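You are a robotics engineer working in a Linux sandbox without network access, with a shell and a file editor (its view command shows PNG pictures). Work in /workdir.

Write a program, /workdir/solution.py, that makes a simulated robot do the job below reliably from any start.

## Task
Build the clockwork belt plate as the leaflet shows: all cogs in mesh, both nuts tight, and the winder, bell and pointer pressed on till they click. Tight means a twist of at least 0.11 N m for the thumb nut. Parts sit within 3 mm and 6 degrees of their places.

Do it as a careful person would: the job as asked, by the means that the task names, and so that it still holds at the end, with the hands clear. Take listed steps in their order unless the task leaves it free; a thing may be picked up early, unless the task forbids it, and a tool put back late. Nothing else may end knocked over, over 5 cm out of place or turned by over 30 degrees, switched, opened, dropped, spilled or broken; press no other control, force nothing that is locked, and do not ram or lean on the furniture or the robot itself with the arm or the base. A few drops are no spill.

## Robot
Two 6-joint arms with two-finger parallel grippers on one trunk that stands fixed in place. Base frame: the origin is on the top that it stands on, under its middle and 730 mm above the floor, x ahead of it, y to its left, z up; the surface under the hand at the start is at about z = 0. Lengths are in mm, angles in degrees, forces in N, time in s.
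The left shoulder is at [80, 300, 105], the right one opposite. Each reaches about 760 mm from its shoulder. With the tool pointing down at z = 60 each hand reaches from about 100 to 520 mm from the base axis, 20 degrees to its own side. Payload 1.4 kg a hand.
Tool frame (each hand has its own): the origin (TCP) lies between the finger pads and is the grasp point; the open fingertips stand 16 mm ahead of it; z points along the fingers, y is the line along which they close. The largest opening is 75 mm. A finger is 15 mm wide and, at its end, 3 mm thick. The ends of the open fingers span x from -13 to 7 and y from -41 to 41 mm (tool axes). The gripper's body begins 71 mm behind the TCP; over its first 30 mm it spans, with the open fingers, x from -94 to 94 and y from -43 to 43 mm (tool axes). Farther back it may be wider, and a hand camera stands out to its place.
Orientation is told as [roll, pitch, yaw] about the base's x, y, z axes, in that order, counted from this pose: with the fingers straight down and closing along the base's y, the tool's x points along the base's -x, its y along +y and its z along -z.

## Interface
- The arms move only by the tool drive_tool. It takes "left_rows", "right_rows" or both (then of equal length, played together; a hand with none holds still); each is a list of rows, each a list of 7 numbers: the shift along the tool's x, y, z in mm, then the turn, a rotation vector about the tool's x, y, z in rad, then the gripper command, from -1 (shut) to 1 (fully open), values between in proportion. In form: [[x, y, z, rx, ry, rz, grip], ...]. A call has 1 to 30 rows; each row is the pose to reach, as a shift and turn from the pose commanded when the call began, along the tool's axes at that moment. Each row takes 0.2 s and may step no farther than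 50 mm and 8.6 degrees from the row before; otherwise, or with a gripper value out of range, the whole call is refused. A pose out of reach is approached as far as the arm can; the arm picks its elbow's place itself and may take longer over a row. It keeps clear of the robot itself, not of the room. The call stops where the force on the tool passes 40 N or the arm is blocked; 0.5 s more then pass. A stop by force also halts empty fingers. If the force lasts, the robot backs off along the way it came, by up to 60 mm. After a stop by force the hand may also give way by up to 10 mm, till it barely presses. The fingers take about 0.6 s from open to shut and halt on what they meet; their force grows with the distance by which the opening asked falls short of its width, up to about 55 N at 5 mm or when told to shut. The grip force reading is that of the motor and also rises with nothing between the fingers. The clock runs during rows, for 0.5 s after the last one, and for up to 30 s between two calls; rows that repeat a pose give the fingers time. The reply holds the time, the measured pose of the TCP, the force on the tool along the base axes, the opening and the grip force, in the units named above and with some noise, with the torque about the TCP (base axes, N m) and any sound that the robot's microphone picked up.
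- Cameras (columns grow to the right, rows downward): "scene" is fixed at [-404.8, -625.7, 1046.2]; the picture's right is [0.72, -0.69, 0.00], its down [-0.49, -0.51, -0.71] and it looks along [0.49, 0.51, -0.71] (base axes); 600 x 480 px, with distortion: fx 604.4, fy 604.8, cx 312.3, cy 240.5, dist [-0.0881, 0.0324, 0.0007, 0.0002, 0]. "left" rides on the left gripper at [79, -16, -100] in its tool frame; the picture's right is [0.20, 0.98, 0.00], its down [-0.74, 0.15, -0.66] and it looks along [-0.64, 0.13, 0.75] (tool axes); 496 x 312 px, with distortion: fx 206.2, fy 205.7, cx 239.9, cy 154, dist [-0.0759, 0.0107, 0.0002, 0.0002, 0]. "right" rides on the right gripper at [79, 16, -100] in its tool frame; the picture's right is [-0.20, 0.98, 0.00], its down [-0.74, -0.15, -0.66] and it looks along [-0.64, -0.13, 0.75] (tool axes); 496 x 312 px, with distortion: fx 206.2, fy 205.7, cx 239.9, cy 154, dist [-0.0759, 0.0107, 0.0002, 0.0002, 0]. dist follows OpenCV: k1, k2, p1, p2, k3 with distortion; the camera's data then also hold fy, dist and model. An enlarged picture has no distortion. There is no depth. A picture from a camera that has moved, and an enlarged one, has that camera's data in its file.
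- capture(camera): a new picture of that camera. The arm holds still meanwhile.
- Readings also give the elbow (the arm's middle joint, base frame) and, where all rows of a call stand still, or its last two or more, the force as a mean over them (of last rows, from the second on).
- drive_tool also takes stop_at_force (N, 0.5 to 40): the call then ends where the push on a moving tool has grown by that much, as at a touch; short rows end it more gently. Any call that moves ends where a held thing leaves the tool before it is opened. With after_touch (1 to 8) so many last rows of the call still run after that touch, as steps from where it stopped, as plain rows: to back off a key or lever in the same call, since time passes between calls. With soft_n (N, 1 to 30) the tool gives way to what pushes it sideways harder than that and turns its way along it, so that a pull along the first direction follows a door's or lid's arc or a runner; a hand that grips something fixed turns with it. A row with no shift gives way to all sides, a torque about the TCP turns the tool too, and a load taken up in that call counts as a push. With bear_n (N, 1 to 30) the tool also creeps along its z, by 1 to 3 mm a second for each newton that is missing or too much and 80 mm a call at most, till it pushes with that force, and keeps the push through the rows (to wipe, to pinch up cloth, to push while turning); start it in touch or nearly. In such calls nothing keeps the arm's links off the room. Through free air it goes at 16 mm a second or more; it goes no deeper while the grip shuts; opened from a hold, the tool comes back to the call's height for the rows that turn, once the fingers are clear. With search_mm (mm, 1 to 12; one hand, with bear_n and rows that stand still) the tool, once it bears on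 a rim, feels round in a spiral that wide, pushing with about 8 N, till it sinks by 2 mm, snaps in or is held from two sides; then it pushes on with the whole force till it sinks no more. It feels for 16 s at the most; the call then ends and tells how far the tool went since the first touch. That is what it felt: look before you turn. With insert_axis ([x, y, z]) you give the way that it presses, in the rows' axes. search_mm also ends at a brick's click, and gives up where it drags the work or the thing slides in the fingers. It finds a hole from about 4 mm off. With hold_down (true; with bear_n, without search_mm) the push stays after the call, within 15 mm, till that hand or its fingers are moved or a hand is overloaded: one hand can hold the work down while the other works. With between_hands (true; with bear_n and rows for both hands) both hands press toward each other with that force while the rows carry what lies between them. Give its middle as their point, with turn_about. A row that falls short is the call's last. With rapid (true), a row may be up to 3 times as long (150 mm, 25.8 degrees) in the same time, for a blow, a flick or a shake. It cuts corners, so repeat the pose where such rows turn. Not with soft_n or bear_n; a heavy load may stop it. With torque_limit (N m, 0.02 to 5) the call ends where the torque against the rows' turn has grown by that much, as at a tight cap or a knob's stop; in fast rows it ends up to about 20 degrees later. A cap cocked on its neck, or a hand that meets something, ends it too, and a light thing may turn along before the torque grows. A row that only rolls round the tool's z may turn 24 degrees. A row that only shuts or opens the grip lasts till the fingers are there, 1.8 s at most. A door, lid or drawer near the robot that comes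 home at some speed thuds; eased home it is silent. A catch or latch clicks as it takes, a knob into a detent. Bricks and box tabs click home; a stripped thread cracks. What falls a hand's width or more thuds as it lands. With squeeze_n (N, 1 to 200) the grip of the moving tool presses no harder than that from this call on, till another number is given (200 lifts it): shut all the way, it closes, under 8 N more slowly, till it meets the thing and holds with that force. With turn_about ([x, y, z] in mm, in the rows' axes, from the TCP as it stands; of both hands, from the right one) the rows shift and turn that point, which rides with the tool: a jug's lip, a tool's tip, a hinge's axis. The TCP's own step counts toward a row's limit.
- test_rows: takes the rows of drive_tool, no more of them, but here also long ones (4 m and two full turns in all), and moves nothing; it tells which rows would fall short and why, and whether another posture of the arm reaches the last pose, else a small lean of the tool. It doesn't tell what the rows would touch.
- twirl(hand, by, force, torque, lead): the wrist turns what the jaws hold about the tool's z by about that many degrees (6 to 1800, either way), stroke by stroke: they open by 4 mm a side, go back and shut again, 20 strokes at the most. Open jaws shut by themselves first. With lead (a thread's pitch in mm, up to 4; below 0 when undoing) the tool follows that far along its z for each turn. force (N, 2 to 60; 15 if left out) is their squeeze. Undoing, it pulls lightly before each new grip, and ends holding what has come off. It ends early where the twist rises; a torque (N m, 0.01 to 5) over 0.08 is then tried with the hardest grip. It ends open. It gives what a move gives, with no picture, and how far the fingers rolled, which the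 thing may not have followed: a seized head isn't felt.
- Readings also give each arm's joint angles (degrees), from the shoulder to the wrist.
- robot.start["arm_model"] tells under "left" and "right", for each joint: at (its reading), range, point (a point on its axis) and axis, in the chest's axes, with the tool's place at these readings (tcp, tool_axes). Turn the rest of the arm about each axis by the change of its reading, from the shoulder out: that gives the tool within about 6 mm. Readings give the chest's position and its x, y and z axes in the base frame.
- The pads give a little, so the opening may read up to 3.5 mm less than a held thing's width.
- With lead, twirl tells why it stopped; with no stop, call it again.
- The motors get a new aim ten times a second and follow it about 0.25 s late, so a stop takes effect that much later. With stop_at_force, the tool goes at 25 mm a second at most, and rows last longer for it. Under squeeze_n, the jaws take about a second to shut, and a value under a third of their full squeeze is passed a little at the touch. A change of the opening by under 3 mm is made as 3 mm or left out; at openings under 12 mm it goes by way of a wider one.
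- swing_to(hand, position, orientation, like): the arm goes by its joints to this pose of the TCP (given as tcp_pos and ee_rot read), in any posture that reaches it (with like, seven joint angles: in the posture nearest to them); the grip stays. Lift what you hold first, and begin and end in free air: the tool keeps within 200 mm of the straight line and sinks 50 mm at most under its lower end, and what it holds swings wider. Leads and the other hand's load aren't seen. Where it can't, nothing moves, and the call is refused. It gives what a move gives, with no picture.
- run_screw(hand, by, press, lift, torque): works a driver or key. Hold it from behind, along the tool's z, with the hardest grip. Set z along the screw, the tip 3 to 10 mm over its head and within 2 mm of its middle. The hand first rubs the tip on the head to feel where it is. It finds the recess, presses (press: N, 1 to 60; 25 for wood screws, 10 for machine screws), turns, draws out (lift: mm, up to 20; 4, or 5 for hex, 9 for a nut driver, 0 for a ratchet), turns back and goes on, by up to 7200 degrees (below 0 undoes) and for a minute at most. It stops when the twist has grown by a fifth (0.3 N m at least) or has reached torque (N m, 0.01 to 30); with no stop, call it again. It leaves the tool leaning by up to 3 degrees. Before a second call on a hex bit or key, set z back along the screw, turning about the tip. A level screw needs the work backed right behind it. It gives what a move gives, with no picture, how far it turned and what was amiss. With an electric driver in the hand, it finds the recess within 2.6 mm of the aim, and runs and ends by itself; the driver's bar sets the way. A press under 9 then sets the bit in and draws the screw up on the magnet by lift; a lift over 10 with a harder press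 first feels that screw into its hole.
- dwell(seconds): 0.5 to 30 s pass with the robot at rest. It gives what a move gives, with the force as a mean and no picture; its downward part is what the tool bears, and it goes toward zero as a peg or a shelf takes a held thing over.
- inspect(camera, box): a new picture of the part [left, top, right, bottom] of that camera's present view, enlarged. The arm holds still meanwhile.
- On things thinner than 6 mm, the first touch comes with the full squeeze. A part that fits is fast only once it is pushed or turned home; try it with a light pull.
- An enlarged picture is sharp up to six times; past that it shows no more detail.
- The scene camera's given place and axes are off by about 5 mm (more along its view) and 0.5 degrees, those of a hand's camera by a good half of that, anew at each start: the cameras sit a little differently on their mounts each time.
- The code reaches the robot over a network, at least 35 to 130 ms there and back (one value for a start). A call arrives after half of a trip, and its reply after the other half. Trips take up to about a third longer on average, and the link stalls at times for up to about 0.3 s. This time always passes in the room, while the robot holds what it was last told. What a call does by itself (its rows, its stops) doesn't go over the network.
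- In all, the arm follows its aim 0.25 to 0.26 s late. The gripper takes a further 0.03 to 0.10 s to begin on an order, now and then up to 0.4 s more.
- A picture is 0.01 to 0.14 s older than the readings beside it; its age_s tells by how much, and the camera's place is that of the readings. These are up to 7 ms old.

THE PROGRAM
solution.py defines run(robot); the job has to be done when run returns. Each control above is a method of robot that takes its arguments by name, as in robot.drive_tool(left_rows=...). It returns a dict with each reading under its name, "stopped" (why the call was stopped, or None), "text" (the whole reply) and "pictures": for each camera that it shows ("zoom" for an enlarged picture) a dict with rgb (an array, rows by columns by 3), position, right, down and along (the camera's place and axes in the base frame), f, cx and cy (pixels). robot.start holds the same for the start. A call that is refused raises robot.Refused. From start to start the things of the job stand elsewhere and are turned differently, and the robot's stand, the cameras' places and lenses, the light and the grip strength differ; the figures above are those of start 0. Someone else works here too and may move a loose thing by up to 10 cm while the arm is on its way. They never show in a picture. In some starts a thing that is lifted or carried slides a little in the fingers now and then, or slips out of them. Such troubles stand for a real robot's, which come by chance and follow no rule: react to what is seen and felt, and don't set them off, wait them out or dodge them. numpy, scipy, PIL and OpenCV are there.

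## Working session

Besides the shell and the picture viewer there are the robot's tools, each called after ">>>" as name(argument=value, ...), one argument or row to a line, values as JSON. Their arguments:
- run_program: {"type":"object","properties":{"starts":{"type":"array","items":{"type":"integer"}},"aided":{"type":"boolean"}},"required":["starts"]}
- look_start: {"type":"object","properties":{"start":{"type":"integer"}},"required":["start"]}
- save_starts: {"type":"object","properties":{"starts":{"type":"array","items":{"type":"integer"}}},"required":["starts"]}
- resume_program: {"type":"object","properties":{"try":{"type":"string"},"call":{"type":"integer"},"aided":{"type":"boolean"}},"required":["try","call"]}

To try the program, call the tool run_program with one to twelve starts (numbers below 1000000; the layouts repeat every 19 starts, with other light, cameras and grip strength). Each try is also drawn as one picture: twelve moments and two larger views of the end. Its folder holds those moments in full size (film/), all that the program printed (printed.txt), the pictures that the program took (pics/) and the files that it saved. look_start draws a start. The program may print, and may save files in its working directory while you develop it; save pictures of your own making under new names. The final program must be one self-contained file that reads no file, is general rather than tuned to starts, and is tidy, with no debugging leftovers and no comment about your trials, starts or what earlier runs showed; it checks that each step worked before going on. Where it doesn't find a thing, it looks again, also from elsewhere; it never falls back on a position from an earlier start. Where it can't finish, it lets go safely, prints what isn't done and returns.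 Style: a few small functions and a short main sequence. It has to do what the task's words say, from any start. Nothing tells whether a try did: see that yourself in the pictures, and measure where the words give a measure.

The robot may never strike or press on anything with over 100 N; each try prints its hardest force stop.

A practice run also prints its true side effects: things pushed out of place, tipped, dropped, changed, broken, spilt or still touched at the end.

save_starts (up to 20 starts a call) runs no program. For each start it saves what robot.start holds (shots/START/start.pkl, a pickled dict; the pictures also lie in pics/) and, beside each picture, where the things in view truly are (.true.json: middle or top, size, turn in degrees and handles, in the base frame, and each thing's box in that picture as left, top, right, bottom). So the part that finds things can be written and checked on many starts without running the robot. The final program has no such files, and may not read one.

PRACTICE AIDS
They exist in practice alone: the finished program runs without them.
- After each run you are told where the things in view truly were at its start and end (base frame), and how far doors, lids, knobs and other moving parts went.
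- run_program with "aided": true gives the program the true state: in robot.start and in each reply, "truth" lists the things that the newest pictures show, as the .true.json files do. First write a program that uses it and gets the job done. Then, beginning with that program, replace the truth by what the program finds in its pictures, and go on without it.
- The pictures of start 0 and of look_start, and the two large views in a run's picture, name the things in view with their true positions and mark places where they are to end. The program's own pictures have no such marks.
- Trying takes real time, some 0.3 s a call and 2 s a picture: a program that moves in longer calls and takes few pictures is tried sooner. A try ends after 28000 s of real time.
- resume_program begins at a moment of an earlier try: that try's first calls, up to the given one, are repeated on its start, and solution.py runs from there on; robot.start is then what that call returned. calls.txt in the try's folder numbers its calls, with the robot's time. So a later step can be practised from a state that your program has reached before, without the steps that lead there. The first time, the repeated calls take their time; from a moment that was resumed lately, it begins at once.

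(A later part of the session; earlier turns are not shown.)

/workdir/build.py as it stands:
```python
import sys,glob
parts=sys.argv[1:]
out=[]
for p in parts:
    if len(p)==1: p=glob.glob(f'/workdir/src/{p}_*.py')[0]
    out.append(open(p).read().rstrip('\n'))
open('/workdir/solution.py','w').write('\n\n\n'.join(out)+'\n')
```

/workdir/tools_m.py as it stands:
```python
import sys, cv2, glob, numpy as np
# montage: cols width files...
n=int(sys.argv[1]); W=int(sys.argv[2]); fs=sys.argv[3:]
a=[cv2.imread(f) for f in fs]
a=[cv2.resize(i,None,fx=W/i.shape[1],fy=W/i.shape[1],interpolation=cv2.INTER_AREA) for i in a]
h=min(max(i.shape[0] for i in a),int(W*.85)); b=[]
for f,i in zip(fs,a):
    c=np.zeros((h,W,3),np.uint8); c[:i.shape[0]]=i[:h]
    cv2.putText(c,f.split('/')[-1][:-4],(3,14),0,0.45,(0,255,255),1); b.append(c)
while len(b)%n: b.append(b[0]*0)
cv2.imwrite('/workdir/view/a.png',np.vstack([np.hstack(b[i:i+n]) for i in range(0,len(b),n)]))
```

```bash
cd /workdir; sed -n 345,372p runs/032_start109/log.txt | cut -c1-200; echo ...; sed -n 412,570p runs/032_start109/log.txt | cut -c1-200
```

```text
   gap [[ 0.93  0.58 -4.13]] [ 0.01  0.71 -0.31 -0.1   0.12  0.06] [44.33 49.5  45.78 83.81 88.15 48.71]
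  stroke 48.97983230041413 109.16305148597988 1788.9917889162475 0.08
    v134_plate 0.68 [313.92  91.78  -0.32   0.11   0.21   0.38] 961
   gap [[-0.84 -3.02 -4.12]] [-0.22  0.43  0.33  0.24 -0.07 -0.19] [44.36 49.74 45.32 84.03 88.15 48.75]
   gap [[ 0.19  0.29 -3.99]] [-0.02  0.87 -0.58  0.27 -0.04  0.12] [44.36 49.74 45.32 84.03 88.15 48.75]
  stroke 48.962210517114045 109.46369112685531 1728.4903083065062 0.02
    v135_plate 0.66 [313.72  91.39  -0.22  -0.01   0.17   0.46] 969
   gap [[8.11 6.33 2.21]] [-0.11  0.68 -1.98 -0.67  0.14  0.26] [44.36 49.67 45.4  84.03 88.15 48.71]
   gap [[7.08 6.28 4.14]] [-0.03  0.78 -2.6  -0.08  0.04 -0.15] [44.36 49.67 45.4  84.03 88.15 48.71]
  stroke 48.68952217799165 108.776279662569 1668.4035508219288 0.04
    v136_plate 0.70 [312.68  95.94  -0.23  -0.11   0.42   1.57] 930
   gap [[ 7.38  5.33 13.44]] [-0.11 -0.02 -3.33  0.79  0.19  0.12] [44.4  49.71 45.33 84.05 88.15 55.31]
   gap [[ 6.8   6.96 13.72]] [-0.11 -0.06 -3.25  0.52 -0.36 -0.15] [44.4  49.71 45.33 84.05 88.15 55.31]
Setback: the fingers missed the part.
    v137_plate 0.63 [313.48  94.09  -0.79   0.11   0.01   2.94] 852
    v138_pin_thumb_nut 0.84 [ 0.11 -0.34  4.8   0.37 -0.16 -0.01]
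  check 0.8360725 4.609708523672673 0.2997611699013196 0.403620904137726 -90.01502078742092
    v139_plate 0.79 [312.53  93.72  -0.43  -0.04   0.35   2.73] 492
    v140_pin_thumb_nut 0.80 [ 0.1  -0.27  5.13 -0.2  -0.64  0.85]
  check 0.7960971 5.461243804786163 0.11571642106863544 0.6747654509260632 -89.16248036195582
   gap [[ 7.71  6.59 11.41]] [-0.01 -0.7  -1.29 -0.93  0.14 -0.03] [43.27 38.77 63.5  76.82 88.15 99.32]
   gap [[ 5.36  6.42 10.55]] [ 0.01 -0.21 -1.88  0.   -0.29  0.18] [43.27 38.77 63.5  76.82 88.15 99.32]
   gap [[ 7.24  5.62 10.43]] [-0.13 -0.28 -1.76 -0.29 -0.06 -0.07] [43.27 38.77 63.5  76.82 88.15 99.32]
   gap [[ 8.26  7.96 12.33]] [ 0.05  0.02 -2.7  -0.04  0.1  -0.18] [43.27 38.77 63.5  76.82 88.15 99.32]
Setback: the fingers missed the part.
    v141_plate 0.65 [312.55  94.79  -0.5    0.1    0.21   2.71] 932
    v142_pin_thumb_nut 0.79 [ 0.17 -0.32  4.62  0.55  0.01 -0.1 ]
  check 0.7929798 4.463422160691546 0.3152651462550954 0.5473440374443052 -89.26410938854114
...
  check 0.7898659 0.5913688835820662 0.42824997520863006 0.42493828831031255 -127.72731090064069
== step 12 butterfly winder: call 695, 3609 s, sim 1135
butterfly winder [ 546.69 -163.83    5.78] right 33.66439877634808
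    v156_loose_butterfly_winder 0.77 (array([ 543.83, -167.57,    6.53]), 74.0)
  loose [ 543.83 -167.57    6.53] 0.0
    v157_loose_butterfly_winder 0.75 (array([ 544.56, -169.31,    5.19]), 74.1)
  loose [ 544.56 -169.31    5.19] -0.5563242523473493
   gap [[ 1.85  4.98 10.07]] [ 0.44  1.16 -4.41  3.19 -0.08  0.31] [14.27 53.98 49.59 61.36 91.87 30.19]
   gap [[ 4.44  4.37 14.93]] [ 0.38  1.21 -5.58  3.74  0.12  0.17] [14.27 53.98 49.59 61.36 91.87 30.19]
   gap [[ 5.24  1.88 12.93]] [-0.04  1.5  -5.66  3.67 -0.26  0.  ] [14.27 53.98 49.59 61.36 91.87 30.19]
   gap [[2.79 2.69 7.79]] [ 0.17  1.48 -4.5   3.09 -0.06  0.26] [14.27 53.98 49.59 61.36 91.87 30.19]
    v158_held_butterfly_winder 0.26 [-1.03 -1.29 -1.81  4.82 -2.62  3.69]
Setback: the butterfly winder is not seen in the hand.
butterfly winder [ 548.16 -165.66    8.94] left inf
    v159_loose_butterfly_winder 0.75 (array([ 545.52, -166.3 ,    4.78]), 76.3)
  loose [ 545.52 -166.3     4.78] -1.346582293799754
   gap [[ 4.27 -1.26  5.81]] [-0.2   1.22 -3.52  2.44  0.13 -0.19] [15.46 48.2  60.69 51.59 94.67 30.99]
   gap [[3.04 1.17 8.06]] [-0.04  0.65 -2.98  2.23 -0.18  0.13] [15.46 48.2  60.69 51.59 94.67 30.99]
   gap [[ 4.33  1.72 12.66]] [ 0.06  0.75 -4.18  3.11 -0.   -0.11] [15.46 48.2  60.69 51.59 94.67 30.99]
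   gap [[ 4.21  1.06 11.36]] [-0.05  0.71 -3.81  2.83 -0.08  0.09] [15.46 48.2  60.69 51.59 94.67 30.99]
Setback: the fingers missed the part.
butterfly winder [ 545.52 -166.3     6.13] left inf
    v160_loose_butterfly_winder 0.73 (array([ 546.58, -165.88,    5.99]), 78.6)
  loose [ 546.58 -165.88    5.99] -0.8555918883377593
   gap [[ 2.28 -0.16  4.15]] [-0.02  1.02 -2.85  2.26  0.16  0.02] [11.41 47.   63.38 48.73 82.54 28.51]
   gap [[2.51 2.32 8.43]] [ 0.28  0.75 -3.3   2.65  0.28  0.16] [11.41 47.   63.38 48.73 82.54 28.51]
   gap [[ 3.45  0.76 10.12]] [-0.04  0.6  -3.34  2.64 -0.08  0.16] [11.41 47.   63.38 48.73 82.54 28.51]
   gap [[ 3.76  0.32 11.11]] [-0.05  0.62 -3.62  2.88  0.01  0.04] [11.41 47.   63.38 48.73 82.54 28.51]
Setback: the fingers missed the part.
butterfly winder [ 546.58 -165.88    6.84] left inf
    v161_loose_butterfly_winder 0.76 (array([ 542.94, -163.48,    2.56]), 76.0)
  loose [ 542.94 -163.48    2.56] -4.209076666681291
    v162_loose_butterfly_winder 0.74 (array([ 548.31, -166.77,    5.95]), 79.1)
  loose [ 548.31 -166.77    5.95] -1.013150723805193
   gap [[4.77 1.18 9.37]] [-0.04  1.6  -5.09  3.21  0.02  0.07] [ 17.73  54.79  48.33  60.92 100.56  26.46]
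   gap [[ 4.14  2.21 11.93]] [ 0.07  1.   -4.52  2.95 -0.1  -0.07] [ 17.73  54.79  48.33  60.92 100.56  26.46]
   gap [[ 5.26  1.46 11.45]] [ 0.02  1.33 -5.    3.08  0.09 -0.21] [ 17.73  54.79  48.33  60.92 100.56  26.46]
   gap [[ 6.57  1.5  15.98]] [-0.11  1.13 -5.64  3.48 -0.12  0.06] [ 17.73  54.79  48.33  60.92 100.56  26.46]
Setback: the fingers missed the part.
butterfly winder [ 548.31 -166.77    6.96] left inf
    v163_loose_butterfly_winder 0.76 (array([ 543.97, -165.83,    1.76]), 75.9)
  loose [ 543.97 -165.83    1.76] -4.501870210001618
   gap [[ 5.4   1.01 15.68]] [-0.01 -0.14 -3.16  2.17 -0.05 -0.2 ] [11.19 49.34 59.81 52.5  81.74 28.97]
   gap [[ 6.76  1.54 16.58]] [ 0.12  0.2  -4.01  2.64  0.31  0.17] [11.19 49.34 59.81 52.5  81.74 28.97]
   gap [[3.9  0.84 9.33]] [-0.07  0.27 -2.49  1.66 -0.26 -0.17] [11.19 49.34 59.81 52.5  81.74 28.97]
   gap [[ 4.54 -0.04 11.22]] [-0.08  0.26 -2.95  2.06  0.   -0.23] [11.19 49.34 59.81 52.5  81.74 28.97]
Setback: the fingers missed the part.
butterfly winder [ 543.97 -165.83    6.26] left inf
    v164_loose_butterfly_winder 0.76 (array([ 546.28, -164.89,    4.41]), 76.7)
  loose [ 546.28 -164.89    4.41] -1.6078062110391995
   gap [[5.56 1.63 9.24]] [ 0.09  0.92 -3.69  2.29  0.12  0.14] [11.32 48.97 59.89 51.96 81.99 28.87]
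   gap [[4.71 1.01 9.92]] [-0.04  0.28 -2.63  1.64 -0.1   0.12] [11.32 48.97 59.89 51.96 81.99 28.87]
   gap [[ 5.33  1.   12.11]] [-0.04  0.39 -3.32  2.16 -0.13 -0.09] [11.32 48.97 59.89 51.96 81.99 28.87]
   gap [[ 5.03  1.44 11.72]] [ 0.08  0.41 -3.3   2.19  0.12  0.11] [11.32 48.97 59.89 51.96 81.99 28.87]
Setback: the fingers missed the part.
butterfly winder [ 546.28 -164.89    6.02] left inf
    v165_loose_butterfly_winder 0.75 (array([ 549.28, -164.91,    6.18]), 79.4)
  loose [ 549.28 -164.91    6.18] -0.7428174755521582
    v166_loose_butterfly_winder 0.76 (array([ 546.95, -166.17,    5.76]), 79.6)
  loose [ 546.95 -166.17    5.76] -1.5966412593234462
   gap [[ 4.88  1.83 13.71]] [ 0.05  0.27 -3.48  2.27  0.05 -0.05] [17.5  51.93 53.92 56.28 98.52 21.81]
   gap [[ 3.86  0.32 10.23]] [-0.08  0.28 -2.75  1.86  0.05  0.06] [17.5  51.93 53.92 56.28 98.52 21.81]
   gap [[3.52 0.51 7.63]] [-0.07  0.3  -2.21  1.35 -0.08 -0.21] [17.5  51.93 53.92 56.28 98.52 21.81]
   gap [[ 3.89  1.77 11.81]] [ 0.01  0.31 -3.17  2.17 -0.14  0.03] [17.5  51.93 53.92 56.28 98.52 21.81]
Setback: the fingers missed the part.
butterfly winder [ 546.95 -166.17    7.36] left inf
    v167_loose_butterfly_winder 0.77 (array([ 544.12, -167.72,    5.28]), 73.2)
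  loose [ 544.12 -167.72    5.28] -0.44935013005204993
   gap [[ 5.81  1.9  11.08]] [ 0.04  0.2  -2.73  1.37 -0.01 -0.04] [14.43 50.79 55.56 56.14 91.25 27.25]
   gap [[ 5.31  2.   12.18]] [ 0.07  0.04 -2.69  1.49 -0.   -0.02] [14.43 50.79 55.56 56.14 91.25 27.25]
   gap [[ 6.91  1.71 14.96]] [ 0.01  0.08 -3.34  1.8   0.03 -0.12] [14.43 50.79 55.56 56.14 91.25 27.25]
   gap [[ 5.63  0.8  12.57]] [-0.05 -0.1  -2.52  1.37  0.04 -0.05] [14.43 50.79 55.56 56.14 91.25 27.25]
Setback: the fingers missed the part.
butterfly winder [ 544.12 -167.72    5.73] left inf
    v168_loose_butterfly_winder 0.77 (array([ 542.75, -164.44,    5.42]), 73.0)
  loose [ 542.75 -164.44    5.42] -0.3049131602299173
   gap [[-1.83 -1.41  0.87]] [-0.05  1.21 -2.53  2.63  0.18  0.15] [14.79 50.86 55.39 56.4  91.16 27.37]
   gap [[3.2  1.32 6.33]] [ 0.05  0.93 -3.1   2.05 -0.04 -0.21] [14.79 50.86 55.39 56.4  91.16 27.37]
   gap [[2.85 0.48 5.15]] [ 0.02  1.   -2.99  2.05  0.14 -0.03] [14.79 50.86 55.39 56.4  91.16 27.37]
   gap [[-0.27  0.3   1.2 ]] [ 0.    0.98 -2.13  1.87 -0.07  0.14] [14.79 50.86 55.39 56.4  91.16 27.37]
    v169_held_butterfly_winder 0.71 [-0.27  0.09  0.62  0.41  0.24 -0.7 ]
butterfly winder [ 309.27 -106.13   17.4 ] left 24.541328161607346
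    v170_loose_butterfly_winder 0.81 (array([ 315.46, -107.97,   21.01]), 101.1)
  loose [ 315.46 -107.97   21.01] 3.6798978959767776
   gap [[-2.43 -1.87  1.14]] [ 0.43  0.23 -0.66  0.82  0.23  0.52] [ 67.38  32.5   89.87  40.32 128.53  59.19]
   gap [[-0.84 -0.97  0.69]] [-0.04 -0.17 -0.01  0.01 -0.49  0.09] [ 67.38  32.5   89.87  40.32 128.53  59.19]
   gap [[-0.6  -1.69  0.8 ]] [ 0.12  0.13 -0.42  0.25 -0.07  0.09] [ 67.38  32.5   89.87  40.32 128.53  59.19]
   gap [[-1.61  0.19  0.97]] [ 0.11 -0.3   0.18  0.19 -0.15  0.29] [ 67.38  32.5   89.87  40.32 128.53  59.19]
    v171_held_butterfly_winder 0.87 [-2.2  -0.51  0.51  1.16  0.11  0.63]
   gap [[-1.72 -0.48 -0.96]] [ 0.16  0.19 -0.38  0.58 -0.72  0.35] [ 62.97  24.66 114.57  70.64 141.47 -57.89]
    v172_held_butterfly_winder 0.68 [-0.1  -0.06  0.47  0.03 -0.19  0.1 ]
    v173_plate 0.68 [315.24  90.65   1.67  -0.27   0.26   1.25] 729
   gap [[-1.05  0.91 -1.26]] [ 0.   -0.25  0.41 -0.34 -0.33 -0.22] [ 63.    24.1  115.41  68.96 141.32 -59.36]
   gap [[-0.14 -0.37 -0.1 ]] [ 0.   -0.22  0.07 -0.23 -0.18 -0.09] [ 63.    24.1  115.41  68.96 141.32 -59.36]
  depth [8.51] 7.571863697889036 [-0.09 -0.27]
    v174_held_butterfly_winder 0.68 [-0.06 -0.02 -0.09  0.13  0.23 -0.12]
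    v175_plate 0.68 [315.19  90.66   1.49  -0.26   0.23   1.53] 758
  entry 7.404300854298491 7.484983913584742 0.20214167436322109 0.2663619195412941
    v176_plate 0.76 [315.96  89.14   1.52  -0.71   0.18   1.55] 632
    v177_pin_butterfly_winder 0.59 [1.11 0.42 0.23 0.26 0.16 0.59]
  check 0.5937846 2.4040565466555646 0.743709183555379 0.30600583754976024 45.266862189099605
    v178_plate 0.67 [315.29  94.62  -2.09   0.11   0.13   2.31] 737
    v179_pin_butterfly_winder 0.55 [ 0.18  0.07  2.44  0.11 -0.07  0.45]
  check 0.5474219 2.6133877859475696 0.1594291836835799 0.13585703219594786 45.71561404909867
   gap [[ 1.84  0.31 -2.82]] [-0.13  0.3   0.28 -0.72  0.08  0.03] [ 20.14   9.17 106.76  67.37  88.66  66.79]
   gap [[ 0.94  0.71 -1.76]] [-0.28  0.26  0.14 -0.33 -0.15 -0.13] [ 20.14   9.17 106.76  67.37  88.66  66.79]
   gap [[ 1.18  0.05 -1.72]] [-0.05  0.61 -0.3  -0.    0.06 -0.1 ] [ 20.14   9.17 106.76  67.37  88.66  66.79]
   gap [[-0.34 -0.3  -2.53]] [ 0.05  0.44  0.11 -0.12 -0.02  0.29] [ 20.14   9.17 106.76  67.37  88.66  66.79]
  press 8 2.616783026689575 [ 0.72 -0.14] -0.1324230142711147 [-1.4, 1.1, 8.7]
  press 14 2.212204437984539 [ 0.92 -0.09] -0.23368904537961419 [0.2, 0.1, 13.7]
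    ! 844 drive_tool None ['heard: snap']
  press 18 1.1637710549469134 [ 0.9  -0.29] -0.23864414077673182 [-1.0, 1.5, 18.1]
    v180_plate 0.66 [316.8   92.95  -1.62   0.05   0.16   2.02] 1051
    v181_pin_butterfly_winder 0.66 [-0.01  0.07  0.97 -0.08 -0.76 -0.23]
  check 0.6597755 0.6805955955626886 0.1578381953548144 0.762583561152664 -0.47301557166146185
== step 13 silver bell: call 851, 4318 s, sim 1521
silver bell [199.53 349.86   9.48] left 1.2484381423550042
    v182_loose_silver_bell 0.86 (array([196.32, 351.71,  10.2 ]), 1.4)
  loose [196.31 351.86  10.02] 1.022142718152221
   gap [[-1.74 -0.36 -1.79]] [ 0.08  0.75 -0.01  0.11  0.21 -0.04] [-27.    -8.87 135.8   56.37  88.66  16.68]
   gap [[-0.77 -1.29 -2.05]] [ 0.21  0.45  0.24 -0.21 -0.01  0.2 ] [-27.    -8.87 135.8   56.37  88.66  16.68]
   gap [[-0.28  0.07 -1.93]] [-0.07  0.56  0.09 -0.27  0.02  0.12] [-27.    -8.87 135.8   56.37  88.66  16.68]
    v183_held_silver_bell 0.79 [ 0.97  0.94 -0.82  0.83 -0.26 -0.8 ]
   gap [[1.56 1.39 0.5 ]] [-0.   -0.14  0.03 -0.07  0.71  0.23] [39.33 29.   80.88 74.46 88.16 10.96]
    v184_held_silver_bell 0.86 [-0.2   0.04  0.36  0.03 -0.02 -0.08]
    v185_plate 0.65 [312.79  93.96   0.39  -0.14   0.94   1.97] 1130
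   gap [[ 1.6  -0.48  1.06]] [ 0.06 -0.14 -0.13 -0.17  0.35  0.17] [39.17 29.04 81.71 74.26 87.44 10.82]
   gap [[-0.05  0.07 -0.47]] [ 0.06  0.02  0.07 -0.06  0.16  0.17] [39.17 29.04 81.71 74.26 87.44 10.82]
  depth [8.02] 7.921709570210027 [ 0.25 -0.3 ]
    v186_held_silver_bell 0.86 [-0.06 -0.08 -0.04 -0.31 -0.24  1.17]
    v187_plate 0.66 [313.31  93.6    0.14  -0.08   0.9    2.  ] 1127
  entry 7.982012160177799 7.6612907759128035 0.11665402749425464 0.27134494141548304
  press 8 1.5995159947048307 [-0.03  0.21] -0.06437463985963347 [-0.9, 1.7, 6.7]
  press 14 1.0751059488273143 [ 0.14 -0.08] -0.06478818578193844 [-1.5, 0.9, 12.4]
    ! 881 drive_tool None ['heard: snap']
  press 18 -0.1491708089404682 [ 0.01 -0.66] -0.16815535562741904 [-1.2, 2.0, 17.2]
    v188_plate 0.66 [315.25  92.75  -0.19  -0.5    0.52   1.79] 1146
    v189_pin_silver_bell 0.90 [-0.54 -0.04  1.51  0.6  -0.34  1.54]
  check 0.89517885 0.7110053532271856 0.3518765052831289 0.6864872582731661 -73.6394672925473
== step 14 red pointer: call 888, 4462 s, sim 1564
red pointer [ 407.34 -228.17    9.14] right 6.475554816149964
    v190_loose_red_pointer 0.83 (array([ 398.57, -229.91,   10.24]), 0.6)
  loose [ 398.39 -229.89   10.42] 1.4248148972611947
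   gap [[ 4.83  0.05 12.2 ]] [-0.16 -1.48 -0.93  0.58 -0.01 -0.07] [13.04 30.44 87.57 61.09 88.15 -5.15]
   gap [[ 5.29  1.7  11.86]] [ 0.08 -0.98 -1.56  1.    0.03  0.07] [13.04 30.44 87.57 61.09 88.15 -5.15]
   gap [[ 5.91  2.22 11.54]] [ 0.09 -0.9  -1.63  0.9  -0.09 -0.02] [13.04 30.44 87.57 61.09 88.15 -5.15]
   gap [[4.5  0.62 9.4 ]] [-0.09 -0.87 -1.12  0.66 -0.06 -0.1 ] [13.04 30.44 87.57 61.09 88.15 -5.15]
Setback: the fingers missed the part.
red pointer [ 398.39 -229.89    9.  ] right 3.623925224276694
    v191_loose_red_pointer 0.82 (array([ 400.59, -231.4 ,    8.09]), 0.5)
  loose [ 399.74 -231.34    9.62] 0.6173344625715718
   gap [[ 5.43 -0.2  11.92]] [-0.14 -1.22 -1.18  0.74  0.13 -0.03] [11.72 22.91 97.84 50.43 89.33  7.98]
   gap [[ 3.63  1.3  10.97]] [ 0.07 -1.1  -1.1   0.93 -0.    0.09] [11.72 22.91 97.84 50.43 89.33  7.98]
   gap [[1.98 2.3  8.59]] [ 0.22 -1.08 -0.56  0.55 -0.12  0.14] [11.72 22.91 97.84 50.43 89.33  7.98]
   gap [[3.61 0.18 9.78]] [-0.05 -1.07 -0.87  0.68  0.07 -0.03] [11.72 22.91 97.84 50.43 89.33  7.98]
Setback: the fingers missed the part.
red pointer [ 399.74 -231.34    9.  ] right 4.042975439085722
    v192_loose_red_pointer 0.84 (array([ 398.82, -231.09,    9.7 ]), 1.2)
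  loose [ 398.67 -231.05    9.98] 0.979515076202162
```

```bash
cd /workdir; sed -n 325,348p runs/032_start109/log.txt | cut -c1-260; sed -n 372,412p runs/032_start109/log.txt | cut -c1-200; cat dev/log.py
```

```text
   gap [[ 1.17  0.25 -1.31]] [ 0.    0.43 -0.43  0.14  0.21  0.04] [ 44.33  35.89  66.5   76.72  88.55 105.41]
   gap [[-0.46 -1.39 -4.21]] [-0.15  0.44  0.25 -0.02 -0.15 -0.13] [ 44.33  35.89  66.5   76.72  88.55 105.41]
  depth [6.71] 5.829136180101678 [ 0.51 -0.55]
    v128_held_thumb_nut 0.72 [ 0.05 -0.09 -0.17  0.01  0.27 -0.17]
    v129_plate 0.74 [306.9   91.76  -0.63  -0.33   0.12   0.96] 519
  entry 4.806051735905497 5.467049752924417 0.2984244099289943 0.17202572255954066
  stroke 105.70336925468374 111.60511394355237 2043.881197141459 0.02
    v130_plate 0.72 [309.11  92.09  -0.3   -0.24   0.53  -0.34] 1019
   gap [[ 1.31  2.53 -1.17]] [ 0.18  0.7  -1.06  0.14  0.17  0.05] [45.32 50.03 44.75 84.32 88.15 42.28]
   gap [[ 0.16  0.72 -3.67]] [ 0.09  0.77 -0.51  0.15  0.13  0.16] [45.32 50.03 44.75 84.32 88.15 42.28]
  stroke 42.42928710074549 109.80562387708602 1976.5048603651185 0.07
    v131_plate 0.71 [309.64  90.96  -0.77  -0.2    0.48   0.72] 1008
   gap [[-0.55 -0.57 -3.64]] [-0.04  0.57 -0.08  0.16 -0.07  0.1 ] [45.12 50.28 44.4  84.41 88.15 42.19]
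  stroke 42.38404441730353 109.3954283542279 1909.493476428194 0.06
    v132_plate 0.72 [310.59  90.64   0.16  -0.25   0.47   1.78] 999
   gap [[ 0.91 -0.03 -4.01]] [-0.1   1.01 -0.82  0.38 -0.04 -0.02] [44.51 49.47 45.64 83.98 88.15 48.65]
   gap [[-0.88 -0.91 -4.45]] [-0.04  0.97 -0.57  0.6  -0.07  0.04] [44.51 49.47 45.64 83.98 88.15 48.65]
  stroke 49.14521170154659 109.46368002792727 1849.1750081018133 0.09
    v133_plate 0.70 [312.56  90.56  -0.5   -0.05   0.4    1.13] 969
   gap [[-1.66 -1.72 -3.73]] [-0.04  0.56 -0.01  0.44 -0.07  0.  ] [44.33 49.5  45.78 83.81 88.15 48.71]
   gap [[ 0.93  0.58 -4.13]] [ 0.01  0.71 -0.31 -0.1   0.12  0.06] [44.33 49.5  45.78 83.81 88.15 48.71]
  stroke 48.97983230041413 109.16305148597988 1788.9917889162475 0.08
    v134_plate 0.68 [313.92  91.78  -0.32   0.11   0.21   0.38] 961
   gap [[-0.84 -3.02 -4.12]] [-0.22  0.43  0.33  0.24 -0.07 -0.19] [44.36 49.74 45.32 84.03 88.15 48.75]
  check 0.7929798 4.463422160691546 0.3152651462550954 0.5473440374443052 -89.26410938854114
    v143_plate 0.67 [313.25  92.01  -0.76  -0.1    0.45   2.69] 998
    v144_pin_thumb_nut 0.84 [-0.18 -0.63  5.79  1.11  0.5  -1.  ]
  check 0.8393407 5.009468444784964 0.565931741639467 1.221221022220151 -90.2594940817884
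   gap [[ 0.35 -0.39  4.09]] [-0.08 -0.57 -0.04  0.07 -0.17  0.2 ] [34.98 36.4  68.02 78.88 88.66 51.04]
   gap [[-1.16  0.6  -2.18]] [-0.02  0.05  0.46 -0.2  -0.1  -0.08] [34.98 36.4  68.02 78.88 88.66 51.04]
   gap [[ 0.14 -0.78 -0.31]] [ 0.06  0.09 -0.07 -0.05 -0.01  0.22] [34.98 36.4  68.02 78.88 88.66 51.04]
  stroke 51.247716964316325 -99.86633087965973 1659.580843864615 0.04
    v145_plate 0.67 [313.91  91.96  -0.3   -0.24   0.1    1.28] 619
   gap [[-0.12  0.45 -1.63]] [-0.02  0.18  0.08  0.    0.02  0.24] [ 34.3   25.67  85.02  72.61  88.66 110.09]
  stroke 110.44166466935965 -101.24048976393405 1447.8986894313211 -0.03
    v146_plate 0.67 [314.19  92.02  -0.08  -0.12   0.02   1.38] 615
   gap [[ 0.96  1.   -1.49]] [-0.19  0.09  0.21 -0.25  0.01  0.1 ] [ 34.28  25.73  84.9   72.66  88.66 110.04]
  stroke 110.28366123957902 -101.35633743282168 1236.2586907589205 0.06
    v147_plate 0.65 [314.29  92.2   -0.37  -0.19   0.13   1.49] 623
   gap [[-0.02 -0.5  -1.63]] [ 0.15  0.5  -0.42  0.35  0.17  0.33] [ 34.21  25.75  84.94  72.61  88.66 110.1 ]
  stroke 110.658435755685 -100.70787177410807 1024.8923832291275 0.04
    v148_plate 0.64 [314.23  91.87  -0.15  -0.33   0.23   1.37] 619
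   gap [[-0.98  0.79 -2.72]] [ 0.04  0.03  0.54 -0.19  0.04  0.79] [ 34.24  25.75  84.86  72.69  88.66 110.16]
  stroke 111.05861815740533 -100.85025184290468 812.9835132288175 0.03
    v149_plate 0.64 [313.59  92.66  -0.18  -0.08   0.16   1.52] 621
   gap [[ 1.25 -0.39 -1.65]] [ 0.01  0.27 -0.03 -0.17  0.06  0.72] [ 34.22  25.59  85.15  72.55  88.66 110.07]
  stroke 110.79332290323295 -100.81993911703421 601.3702512085504 0.06
    v150_plate 0.64 [314.54  92.84  -0.79  -0.08   0.09   1.76] 620
   gap [[0.43 0.75 0.22]] [-0.06 -0.06  0.01  0.12  0.08  0.52] [ 34.09  25.76  85.04  72.49  88.66 110.07]
  stroke 110.58901991249796 -101.28283847347564 389.49839282257676 -0.01
    v151_plate 0.66 [314.76  93.31  -0.29  -0.1   -0.     2.01] 618
   gap [[-0.79  0.8  -1.73]] [-0.16  0.02  0.41 -0.16 -0.29  0.1 ] [ 33.98  25.72  84.97  72.61  88.66 110.06]
  stroke 110.2909263081621 -100.88832860621025 178.31913790820443 0.05
    v152_plate 0.65 [315.22  93.02  -0.5   -0.1    0.01   2.04] 621
   gap [[-0.03 -0.02  0.67]] [ 0.13 -0.12 -0.01  0.15  0.19  0.7 ] [ 33.97  25.85  84.82  72.62  88.66 110.07]
  stroke 110.81773188636798 -101.6868755758955 -34.18546955405907 0.06
    v153_plate 0.64 [314.8   93.66   0.32  -0.08   0.07   2.17] 617
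   gap [[0.88 0.22 0.52]] [-0.02 -0.01 -0.12  0.11  0.11  0.58] [ 33.91  25.69  84.88  72.72  88.66 110.08]
    ! 686 drive_tool stopped in row 19 (left hand): the torque grew by the amount asked; the commanded pose is now the measured one []
  twist 0.38 [ 0.48 -0.12  0.75  0.08  0.14 -3.19] -6.199155731846829
  twist 0.46 [ 0.57 -1.31  0.5   0.41  0.19 -3.6 ] -9.396822727072276
  stroke 110.68444911929973 -9.396822727072276 -154.26674140043107 0.46
    v154_plate 0.72 [315.75  92.16  -0.81  -0.5    0.13   1.92] 542
    v155_pin_thumb_nut 0.79 [-0.72  0.69  1.92 -0.36  0.22 -0.37]
  check 0.7898659 0.5913688835820662 0.42824997520863006 0.42493828831031255 -127.72731090064069
# ---- development logging
import pickle, os
np.set_printoptions(precision=2,suppress=True,linewidth=200)
_N=[0]; _T0=time.time(); _print=print
def print(*a,**k):
    with open('log.txt','a') as f: _print(*a,file=f)
def _shot(view,shape,pose,tag,size=420):
    u=projected(view,shape,pose)[1] if pose is not None else np.zeros((0,2))
    im=view.rgb[:,:,::-1].copy(); k=2 if im.shape[1]<700 else 1
    im=cv2.resize(im,None,fx=k,fy=k,interpolation=cv2.INTER_CUBIC)
    for p in (u+.5)*k-.5: cv2.circle(im,tuple(int(x) for x in np.round(p*16)),14,(255,255,0),-1,cv2.LINE_AA,4)
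    _N[0]+=1; name=f'v{_N[0]:03d}_{tag}'.replace(' ','_'); cv2.imwrite(name+'.jpg',im); return name
def _keep(_name,view,**k):
    pickle.dump(dict(png=cv2.imencode('.png',view.rgb)[1],pose=view.pose,focal=view.focal,centre=view.centre,
        screens=[getattr(s,'keywords',None) for s in view.screens],**k),open(_name+'.pkl','wb'))
_fh=find_near
def find_near(view,part,guesses,reach,*a,**k):
    expected=guesses[1 if reach>5 else 0]
    pose,share=_fh(view,part,guesses,reach,*a,**k); n=_shot(view,part.shape,pose,('held ' if reach>5 else 'pin ')+part.name); _keep(n,view,expected=expected,found=pose,name=part.name)
    print('   ',n,'%.2f'%share,None if pose is None else np.r_[pose[:3,3]-expected[:3,3],to_vector(inv(expected)@pose)[3:]]); return pose,share
_rp=regain_plate
def regain_plate(view,shape,guess):
    pose,share=_rp(view,shape,guess); n=_shot(view,shape,pose,'regain'); print('   ',n,'%.2f'%share,to_vector(pose)); return pose,share
_fp=find_plate
def find_plate(view,shape,guesses,reach,*a,**k):
    pose,share=_fp(view,shape,guesses,reach,*a,**k)
    if reach<=15:
        n=_shot(view,shape,pose,'plate'); print('   ',n,'%.2f'%share,to_vector(pose),len(projected(view,shape,pose)[0]))
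    return pose,share
_fq=find_part
def find_part(view,part,bench,spots,reach,*a,**k):
    pose,share=_fq(view,part,bench,spots,reach,*a,**k)
    if reach>15:
        n='scene '+part.name
        if view.focal<2000 and view.eye[2]<500: n=_shot(view,part.shape,pose,'loose '+part.name); _keep(n,view,spots=spots,plate=bench.plate,found=pose,name=part.name)
        print('   ',n,'%.2f'%share,None if pose is None else (pose[:3,3],round(tilt(pose),1)))
    return pose,share
_se=search
def search(bench,view,*a,**k):
    if view.eye[2]>500 and not os.path.exists('mosaic.pkl'): _keep('mosaic',view,plate=bench.plate)
    return _se(bench,view,*a,**k)
_cal=calibrate
def calibrate(bench,arm):
    _cal(bench,arm); print('    errors',arm.hand,arm.errors,[apply(arm.mount,t)-FINGERTIP for t in arm.finger_sightings])
class Counted:
    def __init__(s,robot,n=0): s.t=0; print(time.ctime()); s.r,s.n,s.start,s.Refused=robot,n,robot.start,robot.Refused
    def __getattr__(s,name):
        f=getattr(s.r,name)
        def call(**k):
            r=f(**k); s.n+=1; s.t=r.get('time',s.t)
            extra=[l for l in r['text'].split('\n') if not l.startswith(('left','right','time:','chest','stops so far','stopped in'))]
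            if name not in('inspect','capture') and (extra or r.get('stopped')): print('    !',s.n,name,r.get('stopped'),extra)
            return r
        return call
def save_state(bench,i):
    r=bench.robot; bench.robot=None
    for a in bench.arms: a.robot=None
    st=dict(plate=bench.plate,parts=[(p.pose,p.yaw,p.fast,p.fitted) for p in bench.parts],arms=[dict(a.__dict__) for a in bench.arms],n=r.n,i=i,start=r.start,extra={k:v for k,v in bench.__dict__.items() if k not in('robot','parts','arms','plate')})
    pickle.dump(st,open(f'state{i:02d}.pkl','wb')); bench.robot=r
    for a in bench.arms: a.robot=r
    print(f'== step {i} {bench.parts[i].name if i<15 else ""}: call {r.n}, {time.time()-_T0:.0f} s, sim {r.t:.0f}')
def load_state(robot,path):
    st=pickle.load(open(path,'rb')); r=Counted(robot,st['n']); r.start=st['start']
    b=Bench.__new__(Bench); b.robot,b.parts,b.plate,b.arms=r,leaflet(),st['plate'],[]; b.__dict__.update(st['extra'])
    for p,t in zip(b.parts,st['parts']): p.pose,p.yaw,p.fast,p.fitted=t
    for d in st['arms']:
        a=Arm.__new__(Arm); a.__dict__.update(d); a.robot=r; a.command=d.get('command',a.aim); a.stops=d.get('stops',0); a.trails=d.get('trails',np.array([TRAIL,TRAIL+[0,0,0,.9,0,0]])); b.arms.append(a)
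    return b,st['i']
def truth(robot,*names):
    r=robot.capture(camera='left'); r2=robot.capture(camera='scene'); seen=[]
    T=r.get('truth',[]),r2.get('truth',[])
    for t in T:
        for o in (t if isinstance(t,list) else t.get('things',[])):
            line=(o['name'],o.get('centre'),o.get('yaw'),o.get('tilt'))
            if any(n in o['name'] for n in names) and line not in seen: seen.append(line)
    print('    truth',seen)
_SL=[]; _send=Arm.send
def _s2(self,aims,**k):
    try: _send(self,aims,**k)
    finally:
        _SL.append((self.hand,self.q,self.command,self.reply[self.hand+'_force'],self.reply[self.hand+'_torque'])); pass
Arm.send=_s2
```

```bash
cd /workdir; grep -h '^    !' runs/032_start*/log.txt | sed -E 's/^    ! [0-9]+ //; s/[0-9]+(\.[0-9]+)?/N/g' | cut -c1-260 | sort | uniq -c | sort -rn | head -30; sed -n 462,530p runs/032_start110/log.txt | grep -v gap | cut -c1-200 | head -30
```

```text
     30 drive_tool None ['heard: snap']
     12 drive_tool stopped in row N (left hand): the torque grew by the amount asked; the commanded pose is now the measured one []
      7 drive_tool stopped in row N (right hand): the torque grew by the amount asked; the commanded pose is now the measured one []
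      2 drive_tool stopped in row N (left hand): the held thing left the tool; the commanded pose is now the measured one []
      1 drive_tool stopped in row N (right hand): the held thing left the tool; the commanded pose is now the measured one []
      1 drive_tool stopped in row N (right hand): the force on the tool passed its limit at N N (the readings are from after the stop); the commanded pose is now the measured one []
silver bell [445.94 160.18   9.  ] left 6.544367388192244
    v161_loose_silver_bell 0.89 (array([452.05, 162.8 ,   6.77]), 0.8)
  loose [451.92 162.87   6.76] -2.2404685866465988
Setback: the fingers missed the part.
silver bell [451.92 162.87   9.  ] left 4.724187024089673
    v162_loose_silver_bell 0.90 (array([454.61, 162.86,   6.31]), 0.6)
  loose [454.42 162.99   6.44] -2.562129654366288
Setback: the fingers missed the part.
silver bell [454.42 162.99   9.  ] left 6.2887088874557815
    v163_loose_silver_bell 0.87 (array([458.02, 162.08,   6.48]), 0.7)
  loose [457.91 162.12   6.58] -2.4184143382193284
Setback: the fingers missed the part.
silver bell [457.91 162.12   9.  ] left 4.683293259063296
    v164_loose_silver_bell 0.87 (array([458.96, 161.67,   6.31]), 0.7)
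  loose [458.83 161.77   6.41] -2.5852927524313127
Setback: the fingers missed the part.
silver bell [458.83 161.77   9.  ] left 6.71362287924798
    v165_loose_silver_bell 0.81 (array([459.25, 160.62,   6.46]), 0.8)
  loose [459.19 160.72   6.5 ] -2.4985229054077616
Setback: the fingers missed the part.
silver bell [459.19 160.72   9.  ] left 6.650650271997839
    v166_loose_silver_bell 0.88 (array([461.06, 165.15,   7.07]), 0.6)
  loose [460.91 165.25   7.11] -1.8908967825374567
Setback: the fingers missed the part.
silver bell [460.91 165.25   9.  ] left 4.795711167637245
    v167_loose_silver_bell 0.85 (array([460.86, 162.39,   6.14]), 0.8)
  loose [460.87 162.47   6.09] -2.907366096641862
Setback: the fingers missed the part.
silver bell [460.87 162.47   9.  ] left 5.923415529302642
    v168_loose_silver_bell 0.89 (array([462.45, 164.93,   6.09]), 0.6)
```

```bash
cd /workdir; cat res.sh; cat dev/m1.py; ls runs/032_start110/pics | tail -5; ls runs/032_start110/film; python3 tools_m.py 3 500 runs/032_start110/v15[789]_loose_silver_bell.jpg runs/032_start110/v16[012]_loose_silver_bell.jpg; sed -n 395,421p runs/032_start110/log.txt | cut -c1-200; grep errors runs/032_start110/log.txt
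```

```text
#!/bin/bash
# res.sh rundir step last [template]
sed "s#STATE#$1/state$(printf %02d $2).pkl#; s#LAST#$3#" /workdir/dev/${4:-r}.py > /workdir/dev/_r.py
cd /workdir && python3 build.py $(ls src/*.py) dev/log.py dev/_r.py && grep "== step $2 " runs/$1/log.txt
_install=install; _run=run; _B=[]
def install(bench,part):
    save_state(bench,bench.parts.index(part)); _B[:]=[bench]
    try: _install(bench,part)
    except Trouble:
        import traceback; print('FAILED',part.name,traceback.format_exc()[-600:]); raise
def run(robot):
    _run(Counted(robot)); bench=_B[0]; save_state(bench,15)
    _print('fitted',''.join('%x'%p.setbacks if p.fitted else 'X' for p in bench.parts))
871_zoom.png
881_zoom.json
881_zoom.png
882_zoom.json
882_zoom.png
00_0s.png
01_72s.png
02_114s.png
03_164s.png
04_229s.png
05_319s.png
06_498s.png
07_691s.png
08_899s.png
09_1051s.png
10_1231s.png
11_1412s.png
    v145_loose_butterfly_winder 0.76 (array([272.33, 125.91,  18.95]), 101.6)
  loose [272.33 125.91  18.95] 1.3990850597258166
   gap [[-1.72 -1.6   1.57]] [ 0.05 -0.25 -0.34  1.15 -0.19 -0.14] [ 64.28  19.43 110.09  10.65  91.44   2.41]
   gap [[-1.1  -2.12  1.57]] [-0.07 -0.47  0.12  0.61 -0.25 -0.23] [ 64.28  19.43 110.09  10.65  91.44   2.41]
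   gap [[-0.07  0.47  1.58]] [ 0.06 -0.16 -0.11  0.13  0.11  0.16] [ 64.28  19.43 110.09  10.65  91.44   2.41]
    v146_held_butterfly_winder 0.86 [ 0.06  0.58  1.47 -0.18  0.07  0.82]
   gap [[ 0.45  1.18 -3.03]] [-0.13  0.3  -0.2   0.01 -0.7  -0.35] [  79.47   19.86  124.42   20.06  151.23 -106.75]
    v147_held_butterfly_winder 0.68 [-0.01 -0.02  0.11 -0.03 -0.07 -0.05]
    v148_plate 0.70 [310.91 -52.06   3.75   0.35   0.34  -2.52] 1084
   gap [[-1.29 -0.58 -1.8 ]] [ 0.04 -0.14 -0.12  0.88 -0.8   0.41] [  79.62   19.52  124.35   20.39  150.78 -106.47]
   gap [[-1.79  0.8  -0.4 ]] [ 0.25 -0.03 -0.31  0.87 -0.39  0.47] [  79.62   19.52  124.35   20.39  150.78 -106.47]
   gap [[-0.26 -1.07 -1.85]] [-0.04  0.03  0.23  0.   -0.23 -0.19] [  79.62   19.52  124.35   20.39  150.78 -106.47]
  depth [8.58] 7.22154298103176 [-0.71 -0.38]
    v149_held_butterfly_winder 0.67 [ 0.05  0.   -0.03  0.05 -0.05  0.04]
    v150_plate 0.71 [310.11 -52.26   3.6    0.54   0.62  -2.4 ] 1081
  entry 7.430540949597491 7.346578212037102 0.04213429598381533 0.42091108946252254
    v151_plate 0.70 [311.68 -50.14   3.92   1.01   0.15  -2.54] 1067
    v152_pin_butterfly_winder 0.53 [ 0.21  0.08  1.66  0.21 -0.4   0.17]
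  check 0.53301036 1.8004989308415336 0.0466020090407635 0.45123177748110294 -0.0812430875797302
    v153_plate 0.69 [310.87 -52.67   0.88   0.24   0.52  -2.38] 1087
    v154_pin_butterfly_winder 0.70 [ 0.33 -0.14  1.32 -0.05 -0.44 -0.17]
  check 0.6999871 1.6512382013136186 0.12321035038244361 0.44520163457054107 -0.2513905217841283
   gap [[ 2.83  3.26 -0.57]] [ 0.16  0.31 -0.48 -0.53  0.29  0.09] [46.68 32.36 73.78 72.55 89.26 48.14]
   gap [[-0.37  0.2  -3.43]] [ 0.16  0.18  0.49 -0.52  0.25  0.2 ] [46.68 32.36 73.78 72.55 89.26 48.14]
   gap [[ 1.33 -0.28 -0.47]] [-0.12  0.    0.07 -0.21  0.12  0.02] [46.68 32.36 73.78 72.55 89.26 48.14]
   gap [[2.38 0.98 1.4 ]] [-0.14  0.12 -0.55  0.01 -0.02 -0.3 ] [46.68 32.36 73.78 72.55 89.26 48.14]
  press 8 0.5568840336023655 [ 2.68 -0.76] 0.05400304918392252 [-1.4, -0.5, 1.1]
    errors left [ 0.29  1.95 -1.21 -0.13 -0.04  1.73 -4.6   3.54  0.09 -1.52  3.98  0.61 -0.04  0.07  0.02] [array([-0.07, -0.05,  1.61]), array([-2.38,  2.41,  0.23]), array([ 1.67, -0.39, -6.07])]
    errors right [-0.22 -0.43  0.98  0.77  0.74  0.92 -0.34  1.76 -0.03 -1.   -1.71  4.64 -0.1   0.19  0.03] [array([ 0.06,  0.07, -0.04]), array([-0.02,  0.07,  0.02]), array([ 0.08,  0.11, -0.07])]
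```

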